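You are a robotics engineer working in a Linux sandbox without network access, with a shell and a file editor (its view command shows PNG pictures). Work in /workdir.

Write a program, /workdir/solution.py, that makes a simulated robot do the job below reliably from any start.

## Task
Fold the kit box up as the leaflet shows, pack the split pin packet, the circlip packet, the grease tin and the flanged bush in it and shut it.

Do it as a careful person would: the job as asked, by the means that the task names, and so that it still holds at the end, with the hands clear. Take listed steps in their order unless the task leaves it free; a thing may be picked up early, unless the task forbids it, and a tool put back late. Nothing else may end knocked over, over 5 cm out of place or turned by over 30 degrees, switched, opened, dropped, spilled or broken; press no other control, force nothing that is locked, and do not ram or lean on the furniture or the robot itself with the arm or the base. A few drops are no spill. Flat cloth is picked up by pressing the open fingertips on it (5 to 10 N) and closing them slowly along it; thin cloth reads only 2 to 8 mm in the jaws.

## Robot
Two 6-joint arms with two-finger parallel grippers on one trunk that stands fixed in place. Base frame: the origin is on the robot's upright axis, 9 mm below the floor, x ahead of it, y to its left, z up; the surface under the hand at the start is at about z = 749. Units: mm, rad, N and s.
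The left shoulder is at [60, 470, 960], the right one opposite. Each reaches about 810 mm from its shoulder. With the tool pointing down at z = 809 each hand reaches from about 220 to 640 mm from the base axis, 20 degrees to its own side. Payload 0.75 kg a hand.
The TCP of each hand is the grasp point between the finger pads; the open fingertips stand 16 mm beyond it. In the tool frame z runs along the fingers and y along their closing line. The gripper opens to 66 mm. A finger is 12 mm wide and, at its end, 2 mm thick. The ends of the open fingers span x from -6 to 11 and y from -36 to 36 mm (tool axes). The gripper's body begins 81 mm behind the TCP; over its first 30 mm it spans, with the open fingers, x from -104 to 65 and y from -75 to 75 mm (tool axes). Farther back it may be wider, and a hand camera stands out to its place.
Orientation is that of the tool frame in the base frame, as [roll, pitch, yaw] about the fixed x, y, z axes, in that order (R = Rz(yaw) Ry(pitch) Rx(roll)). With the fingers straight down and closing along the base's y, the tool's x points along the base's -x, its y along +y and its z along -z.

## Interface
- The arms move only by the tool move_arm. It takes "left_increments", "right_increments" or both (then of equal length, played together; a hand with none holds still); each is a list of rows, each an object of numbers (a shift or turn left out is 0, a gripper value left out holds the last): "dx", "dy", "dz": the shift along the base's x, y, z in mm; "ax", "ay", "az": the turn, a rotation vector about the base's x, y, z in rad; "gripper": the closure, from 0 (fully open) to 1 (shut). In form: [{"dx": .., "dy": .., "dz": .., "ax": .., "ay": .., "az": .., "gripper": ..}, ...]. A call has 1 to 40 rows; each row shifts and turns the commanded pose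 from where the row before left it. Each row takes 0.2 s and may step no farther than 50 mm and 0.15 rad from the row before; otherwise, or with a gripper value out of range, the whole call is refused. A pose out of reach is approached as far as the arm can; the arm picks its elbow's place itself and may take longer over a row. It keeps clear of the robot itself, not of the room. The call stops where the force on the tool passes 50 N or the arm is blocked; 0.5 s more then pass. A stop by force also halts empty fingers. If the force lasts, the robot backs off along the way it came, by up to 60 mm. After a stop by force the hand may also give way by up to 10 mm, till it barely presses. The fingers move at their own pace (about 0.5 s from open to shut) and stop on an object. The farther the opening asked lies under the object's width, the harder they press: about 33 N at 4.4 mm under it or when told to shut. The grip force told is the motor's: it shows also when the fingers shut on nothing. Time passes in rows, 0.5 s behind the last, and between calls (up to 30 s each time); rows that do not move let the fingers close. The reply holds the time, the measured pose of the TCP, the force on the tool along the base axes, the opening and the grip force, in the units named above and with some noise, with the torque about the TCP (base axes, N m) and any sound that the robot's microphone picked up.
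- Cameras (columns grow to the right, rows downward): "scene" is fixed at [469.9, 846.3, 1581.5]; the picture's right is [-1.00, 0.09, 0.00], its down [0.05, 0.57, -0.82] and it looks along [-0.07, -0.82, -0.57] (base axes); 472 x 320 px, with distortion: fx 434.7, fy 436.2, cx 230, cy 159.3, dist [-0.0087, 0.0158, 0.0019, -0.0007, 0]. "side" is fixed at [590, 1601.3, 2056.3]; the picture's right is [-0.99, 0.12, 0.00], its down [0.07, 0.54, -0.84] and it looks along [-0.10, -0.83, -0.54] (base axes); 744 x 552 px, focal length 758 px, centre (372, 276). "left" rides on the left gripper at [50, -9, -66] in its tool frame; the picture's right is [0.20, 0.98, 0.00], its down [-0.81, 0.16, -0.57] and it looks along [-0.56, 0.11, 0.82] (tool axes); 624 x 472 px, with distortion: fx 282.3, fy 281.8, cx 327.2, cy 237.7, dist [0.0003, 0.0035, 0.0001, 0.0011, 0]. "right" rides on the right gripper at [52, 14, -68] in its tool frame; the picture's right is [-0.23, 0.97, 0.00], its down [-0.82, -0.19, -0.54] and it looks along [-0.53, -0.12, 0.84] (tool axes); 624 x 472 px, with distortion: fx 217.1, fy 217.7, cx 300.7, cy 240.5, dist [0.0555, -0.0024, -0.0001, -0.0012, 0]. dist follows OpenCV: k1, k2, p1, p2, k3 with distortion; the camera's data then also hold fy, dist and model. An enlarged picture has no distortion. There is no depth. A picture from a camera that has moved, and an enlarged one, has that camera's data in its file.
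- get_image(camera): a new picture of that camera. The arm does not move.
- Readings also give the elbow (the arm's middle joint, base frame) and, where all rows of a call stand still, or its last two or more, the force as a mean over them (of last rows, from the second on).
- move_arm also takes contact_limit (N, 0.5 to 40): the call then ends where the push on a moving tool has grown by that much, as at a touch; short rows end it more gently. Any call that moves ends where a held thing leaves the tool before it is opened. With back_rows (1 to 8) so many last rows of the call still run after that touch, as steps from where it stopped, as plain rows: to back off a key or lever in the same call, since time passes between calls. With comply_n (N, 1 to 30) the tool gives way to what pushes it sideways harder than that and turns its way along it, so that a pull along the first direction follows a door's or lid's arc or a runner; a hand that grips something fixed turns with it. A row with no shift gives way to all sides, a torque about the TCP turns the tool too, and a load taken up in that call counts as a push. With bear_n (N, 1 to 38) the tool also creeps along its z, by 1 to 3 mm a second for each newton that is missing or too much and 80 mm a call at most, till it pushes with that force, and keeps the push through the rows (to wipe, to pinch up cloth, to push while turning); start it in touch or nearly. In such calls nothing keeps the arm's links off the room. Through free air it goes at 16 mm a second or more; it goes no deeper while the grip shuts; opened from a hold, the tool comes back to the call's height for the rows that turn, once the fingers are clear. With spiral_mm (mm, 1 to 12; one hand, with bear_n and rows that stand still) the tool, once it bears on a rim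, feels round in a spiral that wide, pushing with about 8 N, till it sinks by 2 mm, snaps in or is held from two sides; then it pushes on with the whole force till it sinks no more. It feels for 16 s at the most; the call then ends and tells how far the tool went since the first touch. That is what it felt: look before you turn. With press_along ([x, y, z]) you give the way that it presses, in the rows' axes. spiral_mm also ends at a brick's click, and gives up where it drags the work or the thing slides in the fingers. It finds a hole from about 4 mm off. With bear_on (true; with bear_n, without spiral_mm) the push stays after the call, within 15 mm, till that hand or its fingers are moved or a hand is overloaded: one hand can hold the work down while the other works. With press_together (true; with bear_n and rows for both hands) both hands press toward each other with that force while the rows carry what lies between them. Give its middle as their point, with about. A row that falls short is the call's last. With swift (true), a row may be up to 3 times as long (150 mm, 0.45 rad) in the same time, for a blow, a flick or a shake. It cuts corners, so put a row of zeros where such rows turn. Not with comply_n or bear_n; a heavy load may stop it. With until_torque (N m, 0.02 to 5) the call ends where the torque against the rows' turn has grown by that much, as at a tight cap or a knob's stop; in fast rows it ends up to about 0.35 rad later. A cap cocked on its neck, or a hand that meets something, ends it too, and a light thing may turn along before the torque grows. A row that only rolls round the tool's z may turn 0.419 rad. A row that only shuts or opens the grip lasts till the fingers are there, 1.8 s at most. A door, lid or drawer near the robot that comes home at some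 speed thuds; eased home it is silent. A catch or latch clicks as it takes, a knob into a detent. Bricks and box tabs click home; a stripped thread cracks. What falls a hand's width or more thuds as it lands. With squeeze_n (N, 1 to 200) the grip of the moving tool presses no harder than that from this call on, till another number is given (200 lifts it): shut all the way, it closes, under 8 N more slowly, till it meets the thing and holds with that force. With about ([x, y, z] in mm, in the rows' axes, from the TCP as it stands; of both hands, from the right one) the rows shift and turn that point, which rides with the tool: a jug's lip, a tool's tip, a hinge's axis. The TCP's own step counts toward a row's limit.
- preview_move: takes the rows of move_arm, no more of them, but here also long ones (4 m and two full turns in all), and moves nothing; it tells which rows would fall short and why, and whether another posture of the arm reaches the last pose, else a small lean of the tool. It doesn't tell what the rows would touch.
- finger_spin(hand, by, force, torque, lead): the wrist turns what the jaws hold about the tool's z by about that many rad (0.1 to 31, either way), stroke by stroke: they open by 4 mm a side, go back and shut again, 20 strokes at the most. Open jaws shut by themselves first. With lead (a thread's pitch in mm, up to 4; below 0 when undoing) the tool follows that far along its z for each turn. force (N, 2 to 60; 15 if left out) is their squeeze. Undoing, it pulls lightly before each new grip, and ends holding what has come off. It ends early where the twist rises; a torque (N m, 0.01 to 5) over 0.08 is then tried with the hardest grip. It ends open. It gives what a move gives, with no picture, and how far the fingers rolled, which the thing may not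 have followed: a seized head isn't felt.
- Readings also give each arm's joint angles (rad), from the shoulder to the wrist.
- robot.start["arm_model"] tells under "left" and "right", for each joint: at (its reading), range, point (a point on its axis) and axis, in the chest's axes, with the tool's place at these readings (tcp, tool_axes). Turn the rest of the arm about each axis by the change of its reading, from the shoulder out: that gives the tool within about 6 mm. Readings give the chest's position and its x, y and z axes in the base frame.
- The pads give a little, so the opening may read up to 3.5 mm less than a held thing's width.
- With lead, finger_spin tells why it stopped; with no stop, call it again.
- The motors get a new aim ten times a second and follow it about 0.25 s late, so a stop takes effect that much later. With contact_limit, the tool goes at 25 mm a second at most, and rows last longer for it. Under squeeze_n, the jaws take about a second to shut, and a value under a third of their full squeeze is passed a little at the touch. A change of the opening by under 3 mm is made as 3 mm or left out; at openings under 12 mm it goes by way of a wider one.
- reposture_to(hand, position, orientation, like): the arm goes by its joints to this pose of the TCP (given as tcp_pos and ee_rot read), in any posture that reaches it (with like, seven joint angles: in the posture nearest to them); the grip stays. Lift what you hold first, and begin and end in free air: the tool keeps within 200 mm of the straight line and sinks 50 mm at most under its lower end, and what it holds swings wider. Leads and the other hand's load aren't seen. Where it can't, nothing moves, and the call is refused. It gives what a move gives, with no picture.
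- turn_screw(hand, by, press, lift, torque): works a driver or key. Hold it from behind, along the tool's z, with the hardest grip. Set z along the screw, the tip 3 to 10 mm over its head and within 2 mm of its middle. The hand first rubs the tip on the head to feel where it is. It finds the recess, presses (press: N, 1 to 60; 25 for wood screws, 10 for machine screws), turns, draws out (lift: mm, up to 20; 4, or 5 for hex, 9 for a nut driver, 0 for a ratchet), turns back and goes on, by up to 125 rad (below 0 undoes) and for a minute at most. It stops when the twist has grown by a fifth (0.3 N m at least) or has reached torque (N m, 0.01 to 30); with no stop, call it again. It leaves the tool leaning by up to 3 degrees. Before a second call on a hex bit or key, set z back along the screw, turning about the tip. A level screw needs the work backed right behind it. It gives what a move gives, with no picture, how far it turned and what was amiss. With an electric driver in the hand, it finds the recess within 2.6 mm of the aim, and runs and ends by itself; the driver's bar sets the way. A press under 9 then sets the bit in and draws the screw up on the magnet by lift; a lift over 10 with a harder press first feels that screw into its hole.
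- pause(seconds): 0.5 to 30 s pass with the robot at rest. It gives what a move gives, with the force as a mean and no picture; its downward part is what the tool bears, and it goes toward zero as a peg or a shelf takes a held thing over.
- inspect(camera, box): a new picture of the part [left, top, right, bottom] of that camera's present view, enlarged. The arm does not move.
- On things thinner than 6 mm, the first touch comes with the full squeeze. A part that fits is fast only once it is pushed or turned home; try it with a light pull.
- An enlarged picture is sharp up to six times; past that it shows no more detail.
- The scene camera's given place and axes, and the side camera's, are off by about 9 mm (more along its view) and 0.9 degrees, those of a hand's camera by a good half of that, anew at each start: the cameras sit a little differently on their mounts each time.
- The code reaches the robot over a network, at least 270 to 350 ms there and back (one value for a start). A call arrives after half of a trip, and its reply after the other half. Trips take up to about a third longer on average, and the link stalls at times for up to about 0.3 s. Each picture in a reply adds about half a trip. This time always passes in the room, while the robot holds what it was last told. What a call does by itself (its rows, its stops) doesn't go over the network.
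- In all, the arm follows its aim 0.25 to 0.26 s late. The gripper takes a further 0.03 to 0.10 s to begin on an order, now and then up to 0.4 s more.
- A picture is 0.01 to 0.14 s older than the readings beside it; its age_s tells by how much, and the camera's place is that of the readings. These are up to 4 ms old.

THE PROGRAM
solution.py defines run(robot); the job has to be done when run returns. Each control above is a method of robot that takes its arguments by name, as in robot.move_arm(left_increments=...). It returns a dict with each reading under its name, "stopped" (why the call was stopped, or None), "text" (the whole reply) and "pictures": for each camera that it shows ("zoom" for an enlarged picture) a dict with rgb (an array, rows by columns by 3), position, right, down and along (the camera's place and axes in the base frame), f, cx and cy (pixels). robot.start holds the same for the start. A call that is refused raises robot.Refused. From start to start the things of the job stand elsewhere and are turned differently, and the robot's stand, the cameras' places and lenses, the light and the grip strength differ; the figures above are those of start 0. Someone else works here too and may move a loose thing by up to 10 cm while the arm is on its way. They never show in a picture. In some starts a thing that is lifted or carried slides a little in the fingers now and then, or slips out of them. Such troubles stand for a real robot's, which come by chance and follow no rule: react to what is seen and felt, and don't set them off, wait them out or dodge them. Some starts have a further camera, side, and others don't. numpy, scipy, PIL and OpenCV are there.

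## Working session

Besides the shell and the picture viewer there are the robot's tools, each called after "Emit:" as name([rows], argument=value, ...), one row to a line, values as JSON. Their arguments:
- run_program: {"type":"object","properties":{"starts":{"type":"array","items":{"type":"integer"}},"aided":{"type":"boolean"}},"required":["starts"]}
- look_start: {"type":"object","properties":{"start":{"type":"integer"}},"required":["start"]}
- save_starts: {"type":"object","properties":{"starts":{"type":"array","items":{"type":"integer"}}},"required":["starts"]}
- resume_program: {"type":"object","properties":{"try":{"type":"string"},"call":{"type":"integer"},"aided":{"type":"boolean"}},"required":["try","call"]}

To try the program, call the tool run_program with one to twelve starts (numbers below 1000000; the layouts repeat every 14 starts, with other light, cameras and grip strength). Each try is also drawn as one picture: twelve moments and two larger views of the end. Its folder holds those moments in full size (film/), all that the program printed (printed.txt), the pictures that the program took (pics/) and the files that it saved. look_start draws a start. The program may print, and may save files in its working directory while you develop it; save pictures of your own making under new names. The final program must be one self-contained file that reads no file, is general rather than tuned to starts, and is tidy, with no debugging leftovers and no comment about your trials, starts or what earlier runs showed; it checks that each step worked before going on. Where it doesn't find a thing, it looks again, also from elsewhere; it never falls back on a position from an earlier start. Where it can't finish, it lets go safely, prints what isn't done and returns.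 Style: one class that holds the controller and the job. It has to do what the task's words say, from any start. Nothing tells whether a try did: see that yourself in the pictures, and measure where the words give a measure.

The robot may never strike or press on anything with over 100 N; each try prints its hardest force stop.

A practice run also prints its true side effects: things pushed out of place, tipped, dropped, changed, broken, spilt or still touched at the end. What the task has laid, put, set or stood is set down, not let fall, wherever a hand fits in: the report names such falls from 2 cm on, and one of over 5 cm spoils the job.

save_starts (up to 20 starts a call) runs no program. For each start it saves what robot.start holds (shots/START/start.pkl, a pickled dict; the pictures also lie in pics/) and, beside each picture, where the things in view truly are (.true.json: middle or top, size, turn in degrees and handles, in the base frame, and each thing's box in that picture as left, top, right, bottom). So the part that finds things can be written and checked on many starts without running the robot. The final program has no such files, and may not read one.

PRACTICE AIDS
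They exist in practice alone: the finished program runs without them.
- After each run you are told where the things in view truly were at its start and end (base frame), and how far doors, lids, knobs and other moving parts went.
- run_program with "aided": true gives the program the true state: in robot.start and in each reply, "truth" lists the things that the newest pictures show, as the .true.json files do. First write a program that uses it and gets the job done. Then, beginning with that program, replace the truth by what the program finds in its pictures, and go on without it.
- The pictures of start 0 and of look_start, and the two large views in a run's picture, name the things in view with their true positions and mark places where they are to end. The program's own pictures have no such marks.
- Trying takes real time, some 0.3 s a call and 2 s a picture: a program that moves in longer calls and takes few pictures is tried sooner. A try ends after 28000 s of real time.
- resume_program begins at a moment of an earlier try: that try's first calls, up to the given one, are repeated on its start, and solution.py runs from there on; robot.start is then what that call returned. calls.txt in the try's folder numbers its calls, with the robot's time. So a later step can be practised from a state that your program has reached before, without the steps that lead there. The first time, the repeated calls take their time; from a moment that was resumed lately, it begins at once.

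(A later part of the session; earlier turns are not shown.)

```bash
cd /workdir; wc -l dev/*.py
```

```text
   660 dev/core.py
   124 dev/dbg.py
    67 dev/flat.py
   975 dev/job.py
    57 dev/kin.py
   182 dev/see.py
  2065 total
```

```bash
cd /workdir; sed -n 1,420p dev/job.py
```

```text
from see import *

RIGHT, LEFT = 'right', 'left'
LENGTH = {'side': 49.2, 'wing': 40.8, 'flap': 40.1, 'inner': 47.1}
FRONT = ('front', 'top', 'inner')
NOTHING = np.zeros((0, 3))
HOOK = 36
LOCKED = {'front': 90, 'top': 86, 'inner': 94, ('side', 1): 89, ('side', -1): 89, ('front ear', 1): 90, ('front ear', -1): 90}
SLOTS = (0, 32), (0, -23), (-54, 5), (54, 5)


def ray(angle):
    return np.array([np.cos(rad(angle)), 0, np.sin(rad(angle))])


def held(point, lean=0, flip=1, slant=0):
    """Fingertips at a point, closing along x, leaning toward x and slanting toward y (degrees)."""
    return pose(ry(rad(lean)) @ rx(rad(-slant)) @ np.c_[flip * EY, flip * EX, -EZ], point)


def raised(tip, height):
    return pose(place=(0, 0, height)) @ tip


def backed(tip, way):
    return tip @ pose(place=(0, 0, -way))


def ranked(*choices):
    """All combinations of the choices, each a dict of value and cost, the cheapest first."""
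    return sorted(((sum(c[v] for c, v in zip(choices, values)), values) for values in itertools.product(*choices)),
                  key=lambda entry: entry[0])


def costs(values, rate=0, best=0):
    return {value: rate * abs(value - best) if rate else 0 for value in values}


FLIPS = costs((1, -1))


class Job(See):
    things = np.zeros((0, 3))
    spare, attempt = 18, 0

    def crease(self, name, along=0, fold=None):
        """A frame on a crease: x runs out over the flat panel, z stands on its parent's inner face."""
        parent, point, axis, _ = PANELS[name]
        out = np.cross(EZ, axis)
        return (self.box @ self.frames({**self.fold, **(fold or {})})[parent]
                @ pose(np.c_[out, -axis, EZ], np.r_[point, CARD / 2] + along * np.abs(axis)))

    def pointing(self, hand, place, lean, swivel, roll):
        """The tool's axes when it leans toward its own shoulder, or `swivel` degrees off that way."""
        bearing = np.arctan2(*(self.shoulder[hand] - place)[1::-1]) + rad(swivel)
        return rz(bearing) @ ry(rad(lean)) @ rz(rad(roll - swivel)) @ rx(np.pi)

    # ------------------------------------------------------------------ room

    def arm_cloud(self, hand, q=None, width=None):
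        _, points, tool = self.chain(hand, (self.goal[hand] if q is None else q) + self.zero[hand])
        finger = FINGER + (self.width[hand] if width is None else width) / 2 * EY
        return np.concatenate([put(tool, np.r_[SHELL, finger, finger * [1, -1, 1]]),
                               *(spot + BALL for spot in np.linspace(points[2], points[3], 8))])

    def card_cloud(self, without=(), fold=None):
        frames = self.frames({**self.fold, **(fold or {})})
        cloud = np.concatenate([
            put(frames[name], lattice([*zip(np.min(panel[3], 0), np.max(panel[3], 0)), (1.5, 1.5)], 12))
            for name, panel in PANELS.items() if name not in without])
        return put(self.box, cloud[cloud[:, 2] > 9])

    def room(self, hand, q, width, rigid, card):
        """What an arm's posture has to spare, in about mm, and what limits it."""
        rooms = dict(limits=60 * min(*(q - LOW), *(HIGH - q)) - 2, wrist=60 * (q[4] - .15))
        if min(rooms.values()) > -1:
            _, points, tool = self.chain(hand, q + self.zero[hand])
            finger = FINGER + width / 2 * EY
            shell = put(tool, np.concatenate([SHELL, finger, finger * [1, -1, 1]]))
            height = shell[:, 2] - self.box[2, 3]
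            rooms.update(platform=np.maximum(shell[:, 0] - 185, shell[:, 2] - 845).min(),
                         bench=min(2 * (height[:len(SHELL)].min() - 3), 10 * (height.min() + 4)))
        rooms = {name: min(value, 4 * value) for name, value in rooms.items()}
        for name, cloud, margin in (('thing', rigid, 8), ('card', card, -3)):
            if len(cloud) and min(rooms.values()) > -4:
                way = unit(points[3] - points[2])
                along = np.clip((cloud - points[2]) @ way, 0, FOREARM)
                gap = norm(cloud - points[2] - along[:, None] * way, axis=1).min() - 34
                local = (cloud - tool[:3, 3]) @ tool[:3, :3]
                local = local[(np.abs(local - (-19, 0, -105)) < (115, 105, 150)).all(1)]
                if len(local):
                    outside = np.maximum(BLOCKS[:, None, :, 0] - local, local - BLOCKS[:, None, :, 1])
                    local[:, 1] = np.abs(local[:, 1]) - width / 2
                    gap = min(gap, (norm(np.maximum(outside, 0), axis=2) + np.minimum(outside.max(2), 0)).min(),
                              (local @ FINGER_FACES[:, :3].T + FINGER_FACES[:, 3]).max(1).min())
                rooms[name] = gap - margin
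        return min((value, name) for name, value in rooms.items())

    def mind_platform(self, folds):
        """The card's points on its way through these folds, which must stay clear of the robot's platform."""
        sweep = np.concatenate([self.card_cloud(fold=fold) for fold in folds])
        gap = sweep[:, 0].min() - PLATFORM[:, 0].max() + 6
        if gap < -4:
            raise RuntimeError('the card would meet the platform')
        self.spare = min(self.spare, gap)
        return sweep

    def check_grip(self, hand, low, high):
        if not self.dry and not low < self.now[hand + '_gripper_width'] < high:
            raise RuntimeError(f'the {hand} hand has no hold')

    def postures(self, hand, tips, q=None):
        for tip in tips:
            q = self.joints_for(hand, tip, q)
            yield q

    def choose(self, hand, path, options, width=OPEN, rigid=None, card=(), need=-4):
        """The option whose path has the most room for its cost; `rigid` may hold a cloud for each of its poses."""
        rigid = self.arm_cloud(OTHER[hand]) if rigid is None else rigid
        clouds = [np.r_[self.things, cloud] for cloud in (rigid if isinstance(rigid, list) else [rigid])]
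        best, found = -np.inf, None
        why = {}
        for cost, option in options:
            least = (18, '')
            if least[0] - cost <= best:
                break
            for q, cloud in zip(self.postures(hand, path(*option)), itertools.cycle(clouds)):
                least = min(least, self.room(hand, q, width, cloud, card))
                if least[0] <= max(best + cost, need):
                    why[least[1]] = why.get(least[1], 0) + 1
                    break
            else:
                best, found, note = least[0] - cost, option, least
        if found is None:
            raise RuntimeError(f'the {hand} hand has no room {why}')
        self.note('choose', hand[0], found, note[1], round(note[0]))
        self.spare = min(self.spare, note[0])
        return found

    def reach(self, hand, tip, width, height=40):
        """Goes up, across and down to a fingertip pose, clear of everything."""
        rigid, card = np.r_[self.things, self.arm_cloud(OTHER[hand])], self.card_cloud()
        here, last = self.wanted(hand), self.joints_for(hand, tip, None)
        best, tips, rigid = -np.inf, None, np.r_[rigid, card]
        for cost, (level, detour) in ranked(costs((70, 100, 140, 190, 250), .017), costs((0, .5, 1), 4)):
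            if 12 - cost <= best:
                break
            level += self.box[2, 3]
            up, over = raised(here, max(level - here[2, 3], 0)), raised(tip, max(level - tip[2, 3], height))
            a, b = self.joints_for(hand, up, self.goal[hand]), self.joints_for(hand, over, last)
            shares = np.linspace(0, 1, 13)[:, None]
            across = a + shares * (b - a) + 4 * detour * shares * (1 - shares) * (self.parked(hand) - (a + b) / 2)
            least = min(12, *(self.room(hand, q, OPEN, rigid, ())[0] for q in across))
            if least > -5 and least - cost > best:
                best, tips = least - cost, [up] + [self.tip_at(hand, q) for q in across[1:]]
        if tips is None:
            raise RuntimeError(f'the {hand} hand has no free way')
        self.move(hand, *tips, speed=170, push=(0, 0, 0), width=(self.width[hand], width))
        self.move(hand, tip, speed=70)
        self.settle(hand)

    def parked(self, hand):
        return np.array([.3 * HANDS[hand] - .25 * (hand == 'left'), -.2, 1.85, 0, 1.45, 0])

    def away(self, hand):
        self.reach(hand, self.tip_at(hand, self.parked(hand)), self.width[hand], 0)

    def lift(self, hand, height=60):
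        self.move(hand, raised(self.wanted(hand), 4), speed=20, push=(0, 0, 0), free=False)
        self.move(hand, raised(self.wanted(hand), height))

    def swept(self, hand, tips, width):
        return np.concatenate([self.arm_cloud(hand, q, width) for q in self.postures(hand, tips)])

    def stand(self, hand, spots, width, rigid=None, card=None):
        """Where the fingertips can stand on the flat card; open, they stand level."""
        def path(spot, lean, swivel, roll):
            place = put(self.box, (*spot, CARD))
            axes = self.pointing(hand, place, lean, swivel, roll + swivel)
            tip = pose(axes, place + (5 * abs(axes[2, 0]) + 2 * abs(axes[2, 1])) * EZ)
            return [tip, raised(tip, 35), raised(tip, 70)]
        options = ranked(spots, costs((0, 15, 25, 35, 45, 55), .1), costs(range(-90, 91, 30), .02),
                         costs((0, 180) if width else (-135, -90, -45, 0, 45, 90, 135), .01))
        return path(*self.choose(hand, path, options, width, rigid, self.card_cloud() if card is None else card))[0]

    def press(self, hand, tip, width, force=14):
        self.reach(hand, raised(tip, 6), width)
        self.move(hand, tip, speed=15, push=(0, 0, -force))
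        self.ease(hand)

    def ease(self, hand, most=33):
        if not self.dry and self.now[hand + '_force'][2] > most + 2:
            self.move(hand, push=self.push[hand] * most / self.now[hand + '_force'][2])

    def shift(self, target):
        spots = {(x, y): norm((x, y - 40)) / 20 for x in (-40, 0, 40) for y in (0, 40, 95, 150)}
        tip = self.stand(RIGHT, spots, OPEN)
        end = target @ inv(self.box) @ tip
        self.press(RIGHT, tip, OPEN)
        way = unit(end[:3, 3] - tip[:3, 3])
        self.move(RIGHT, push=4 * way - 14 * EZ)
        self.move(RIGHT, end, speed=30)
        self.tell('dragged', RIGHT)
        self.move(RIGHT, pose(place=(self.tip(RIGHT) - end)[:3, 3] * [1, 1, 0]) @ end, speed=30, push=-14 * EZ)
        self.lift(RIGHT)
        self.look(place=target)

    # ------------------------------------------------------------------ flat panels

    def span(self, name, foot, lean, width, flip, along, slant):
        """One fingertip stands on a panel's parent; the other lies farther out, raised by the lean."""
        low = CARD / 2 + 5 * abs(np.sin(rad(slant))) * np.cos(rad(lean)) + 2 * np.sin(rad(max(lean, 0)))
        return self.crease(name, along) @ held(np.array([foot, 0, low]) + width / 2 * ray(lean), -lean, flip, slant)

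    def catch(self, name, length, foot, way):
        """Stands astride a flat panel and shuts on its edge."""
        down = self.span(name, foot, (-2.3, -3, -1.6)[self.attempt % 3], length - foot, *way)
        self.squeeze = 200
        self.reach(RIGHT, raised(down, 5), OPEN)
        self.move(RIGHT, down, speed=10, push=-12 * EZ)
        self.tell('down', RIGHT)
        self.move(RIGHT, width=length - foot - 2)
        self.move(RIGHT, push=-24 * EZ)
        self.tell('caught', RIGHT)
        self.ease(RIGHT, 30)
        return 1.08 * self.push[RIGHT] - 4 * self.crease(name)[:3, 0]

    def prise(self, name, length, alongs, top=36):
        """Raises a flat panel by its edge: one finger stands on its parent, the other draws the edge in."""
        foot = length - 58

        def path(*way):
            return [self.span(name, foot, lean, 58 + foot * lean / 90, *way) for lean in np.linspace(0, top, 6)]
        way = self.choose(RIGHT, path, ranked(FLIPS, alongs, costs(range(-20, 21, 10), .2)), card=self.card_cloud([name]))
        tips, push, raised_by = path(*way), self.catch(name, length, foot, way), 0
        for self.squeeze, part in ((11, tips[1:3]), (8, tips[3:])):
            self.move(RIGHT, *part, speed=20, push=push, width=length)
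            self.tell('prised', RIGHT)
            raised_by += 11.5 * (self.dry or self.now['right_grasp_force'] > 2.5)
        back = [self.span(name, foot, lean, OPEN - 2, *way) for lean in (*np.linspace(top, 20, 4), 0)]
        self.move(RIGHT, push=-8 * EZ)
        self.move(RIGHT, tips[-1], back[0], speed=7, width=(length - foot / 2, OPEN), push=-3 * EZ)
        self.move(RIGHT, *back[1:-1], speed=30)
        self.move(RIGHT, raised(back[-2], 8), speed=20, push=(0, 0, 0))
        self.move(RIGHT, raised(back[-1], 50))
        self.look({name: raised_by})

    def bend(self, name, length, final, alongs, then=()):
        """Takes a half raised panel by its faces and turns it about its crease."""
        angle = self.fold[name]
        depth = min(17, length * np.sin(rad(angle)) - 3)

        def closing(now, flip, along, slant, lean):
            skew = rad(90 - now - lean)
            width = depth * np.tan(skew) + CARD / np.cos(skew)
            point = length * ray(now) - depth * ray(90 - lean) - (width / 2 - 1) * ray(-lean)
            return self.crease(name, along) @ held(point, lean, flip, slant), width

        def turning(fold, flip, along, slant):
            return self.crease(name, along, fold) @ held((length - depth) * ray(fold[name]), 90 - fold[name], flip, slant)

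        def path(*way):
            folds = [{name: now} for now in np.linspace(90 - way[3], final, 7)] + list(then)
            return [closing(angle, *way)[0]] + [turning(fold, *way[:3]) for fold in folds]
        way = self.choose(RIGHT, path, ranked(FLIPS, alongs, costs(range(-30, 31, 10), .2), costs((10, 5, 0), .2, 10)), 20,
                          card=self.card_cloud([key for key, panel in PANELS.items() if name in (key, panel[0])]))
        tips, widths = zip(*[closing(now, *way) for now in np.linspace(angle, 90 - way[3], 6)])
        self.squeeze = 30
        self.reach(RIGHT, tips[0], min(widths[0] + 20, OPEN))
        self.move(RIGHT, width=0, free=False)
        self.move(RIGHT, *tips[:2], speed=8, free=False)
        self.move(RIGHT, *tips[2:], speed=15, free=False)
        self.tell('pinched', RIGHT)
        self.check_grip(RIGHT, .9, 9)
        self.move(RIGHT, *path(*way)[2:8], speed=20, free=False)
        self.tell('bent', RIGHT)
        return way[:3], length - depth

    def let_back(self, name, way, radius, start):
        flip, along, slant = way
        self.move(RIGHT, *[self.crease(name, along) @ held(radius * ray(now), 90 - now, flip, slant)
                           for now in np.linspace(start, 80, 5)[1:]], speed=25, free=False)
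        self.move(RIGHT, width=30, free=False)
        self.move(RIGHT, backed(self.wanted(RIGHT), 45))
        self.look({name: 80})

    def fold_side(self, name):
        alongs = costs((-45, -20, 0, 20, 45), .05)
        self.mind_platform([{name: 25}, {name: 138}])
        self.clear(LEFT)
        if self.fold[name] < 15:
            self.prise(name, 49.2, alongs)
        if self.fold[name] >= 15:
            way, radius = self.bend(name, 49.2, 138, alongs)
            self.wait(8)
            self.let_back(name, way, radius, 138)

    # ------------------------------------------------------------------ one hand holds, one pushes

    def pressing(self, hand):
        return self.push[hand][2] < -5

    def clear(self, hand):
        if self.pressing(hand):
            self.lift(hand)
        if np.abs(self.goal[hand] - self.parked(hand)).max() > .05:
            self.away(hand)

    def pair(self, hand, path, options, width, rigid, card, partner):
        """A way for one hand, and what `partner` chooses for the other beside it."""
        spare, plans = self.spare, []
        while len(plans) < 6 and all(plan[0] < 8 for plan in plans):
            self.spare, way = 18, None
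            try:
                way = self.choose(hand, path, options, width, rigid, card)
                other = partner([self.arm_cloud(hand, q, width) for q in self.postures(hand, path(*way))])
                plans.append((self.spare, way, other))
            except RuntimeError:
                plans += [(-np.inf, None, None)] * (2 if way else 6)
            options = [option for option in options if option[1] != way]
        least, way, other = max(plans, key=lambda plan: plan[0])
        self.spare = min(spare, least)
        if way is None:
            raise RuntimeError('the hands have no room')
        return way, other

    def team_up(self, hand, path, options, width, spots, moving, folds, stance=0, later=NOTHING):
        """Chooses a way for one hand, and sets the other on the card where it is out of that way."""
        holder, card = OTHER[hand], self.card_cloud(moving)
        sweep = self.mind_platform(folds)
        if self.pressing(holder) and self.room(holder, self.goal[holder], stance, (), sweep)[0] > 0:
            try:
                return self.choose(hand, path, options, width, None, card, 5)
            except RuntimeError as error:
                self.note(error)
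        way, stand = self.pair(hand, path, options, width, later, card,
                               lambda clouds: self.stand(holder, spots, stance, np.concatenate(clouds), sweep))
        self.clear(hand)
        if self.pressing(holder):
            self.lift(holder)
        self.press(holder, stand, stance, 25 if stance else 14)
        return way

    def fold_ear(self, name):
        side, start = ('side', name[1]), self.fold[name]
        folds = [{name: angle, side: np.interp(angle, (0, 90), (min(self.fold[side] + 6, 87), 84))}
                 for angle in np.linspace(start, 138, 9)]

        def path(flip, radius, slant):
            tips = [self.crease(name, 4 * name[1], fold) @ pose(ry(-rad(fold[name]))) for fold in folds]
            up = np.sign(tips[0][2, 1])
            grip = pose(rz(up * rad(slant)) @ np.c_[flip * up * EX, flip * EZ, -up * EY], radius * EX)
            tips = [tip @ grip for tip in tips]
            return [raised(tips[0], 50)] + tips + [raised(tips[5], 50)]
        corner = self.crease(name)[:3, 3]
        spots = {(x, y): max(0, 220 - norm(put(self.box, (x, y, 0)) - corner)) / 40
                 for x in (-80, -40, 0, 40, 80) for y in (-160, -100, -40, 30)}
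        options = ranked(FLIPS, costs((40, 32), .3, 40), costs((0, 10, 20, 30), .12))
        tips = path(*self.team_up(RIGHT, path, options, 20, spots, [name, side], folds[::2]))[1:-1]
        self.squeeze = 30
        self.reach(RIGHT, tips[0], 40)
        self.move(RIGHT, width=0, free=False)
        self.check_grip(RIGHT, .9, 9)
        self.move(RIGHT, *tips[1:], speed=35, free=False)
        self.tell('ear', RIGHT)
        self.wait(4)
        self.move(RIGHT, *tips[-2:4:-1], speed=35, free=False)
        self.move(RIGHT, width=30, free=False)
        self.move(RIGHT, raised(self.wanted(RIGHT), 50))
        self.look({name: 80})

    def start_front(self):
        """Creases the front wall's top first: the right hand prises the edge up, the left sweeps it over."""
        points = 49.2 * EX + [(76, 0, 45), (72, 0, 6), (38, 0, 6), (31, 0, 20), (22, 0, 33), 41 * ray(70), 43 * ray(86)]

        def sweep(along, lean, slant):
            return [self.crease('front', along) @ held(point - 22 * ray(-lean), lean, 1, slant) for point in points]

        def hold(*way):
            return [self.span('top', -6, lean, width, *way) for lean, width in ((0, 60), (10, 59.4), (19, 58.8), (21, OPEN), (36, OPEN))]

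        def partner(clouds):
            options = ranked(FLIPS, costs((0, 25), .08, 25), costs(range(-20, 21, 10), .2))
            return self.choose(RIGHT, hold, options, OPEN, [*clouds[:1] * 2, np.r_[clouds[1], clouds[2]], clouds[2], np.r_[clouds[4], clouds[6]]], card)
        card = self.card_cloud(FRONT)
        self.mind_platform([{'top': 25, 'inner': 10}])
        options = ranked(costs((-80, -60), .05, -80), costs(range(30, 56, 5), .2, 40), costs(range(-40, 21, 10), .15))
        left, right = self.pair(LEFT, sweep, options, 44, NOTHING, card, partner)
        self.clear(RIGHT)
        if self.pressing(LEFT):
            self.lift(LEFT)
        self.reach(LEFT, sweep(*left)[0], 44, 0)
        push, self.squeeze = self.catch('top', 54.1, -6, right), 11
        self.move(RIGHT, *hold(*right)[1:3], speed=20, push=push, width=54)
        self.tell('prised', RIGHT)
        if not self.dry and self.now['right_grasp_force'] < 2.5 and self.fold['top'] + self.fold['inner'] < 10:
            raise RuntimeError('the edge did not come up')
        self.box = self.box @ pose(place=EY * (self.box[:3, 1] @ (self.tip(RIGHT) - self.wanted(RIGHT))[:3, 3]))
        tips = sweep(*left)
        self.move(LEFT, *tips[1:3], speed=40, free=False)
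        self.tell('under', LEFT, RIGHT)
        self.move(RIGHT, push=push / 2)
        self.move(RIGHT, *hold(*right)[2:4], speed=7, width=(57, OPEN))
        self.move(RIGHT, hold(*right)[4], speed=30)
        self.move(RIGHT, push=-19 * EZ)
        self.ease(RIGHT, 28)
        self.tell('leaned', LEFT, RIGHT)
        self.move(LEFT, *tips[3:], speed=20, push=[6 * self.crease('front')[:3, :3] @ ray(a) for a in (105, 120, 135, 150)])
        self.tell('top', LEFT, RIGHT)
        self.move(LEFT, *tips[-2:2:-1], raised(tips[1], 6), tips[0], speed=40, push=(0, 0, 0), free=False)
        self.move(RIGHT, push=-3 * EZ)
        self.move(RIGHT, hold(*right)[3], speed=30)
        self.lift(RIGHT)
        self.look({'top': 32, 'inner': 4})

    def push_front(self):
        """The left hand's lower fingertip raises the front wall and then bears on it; the right hand holds the floor."""
        front, top, inner = (self.fold[name] for name in FRONT)
        stages = np.array([(front, top, inner), *((angle, top + 20, inner + 5) for angle in np.linspace(front + 6, 80, 5)), (83, 90, inner + 5)])
        stages[:, 1] -= np.maximum(stages.sum(1) - 170, 0)
```

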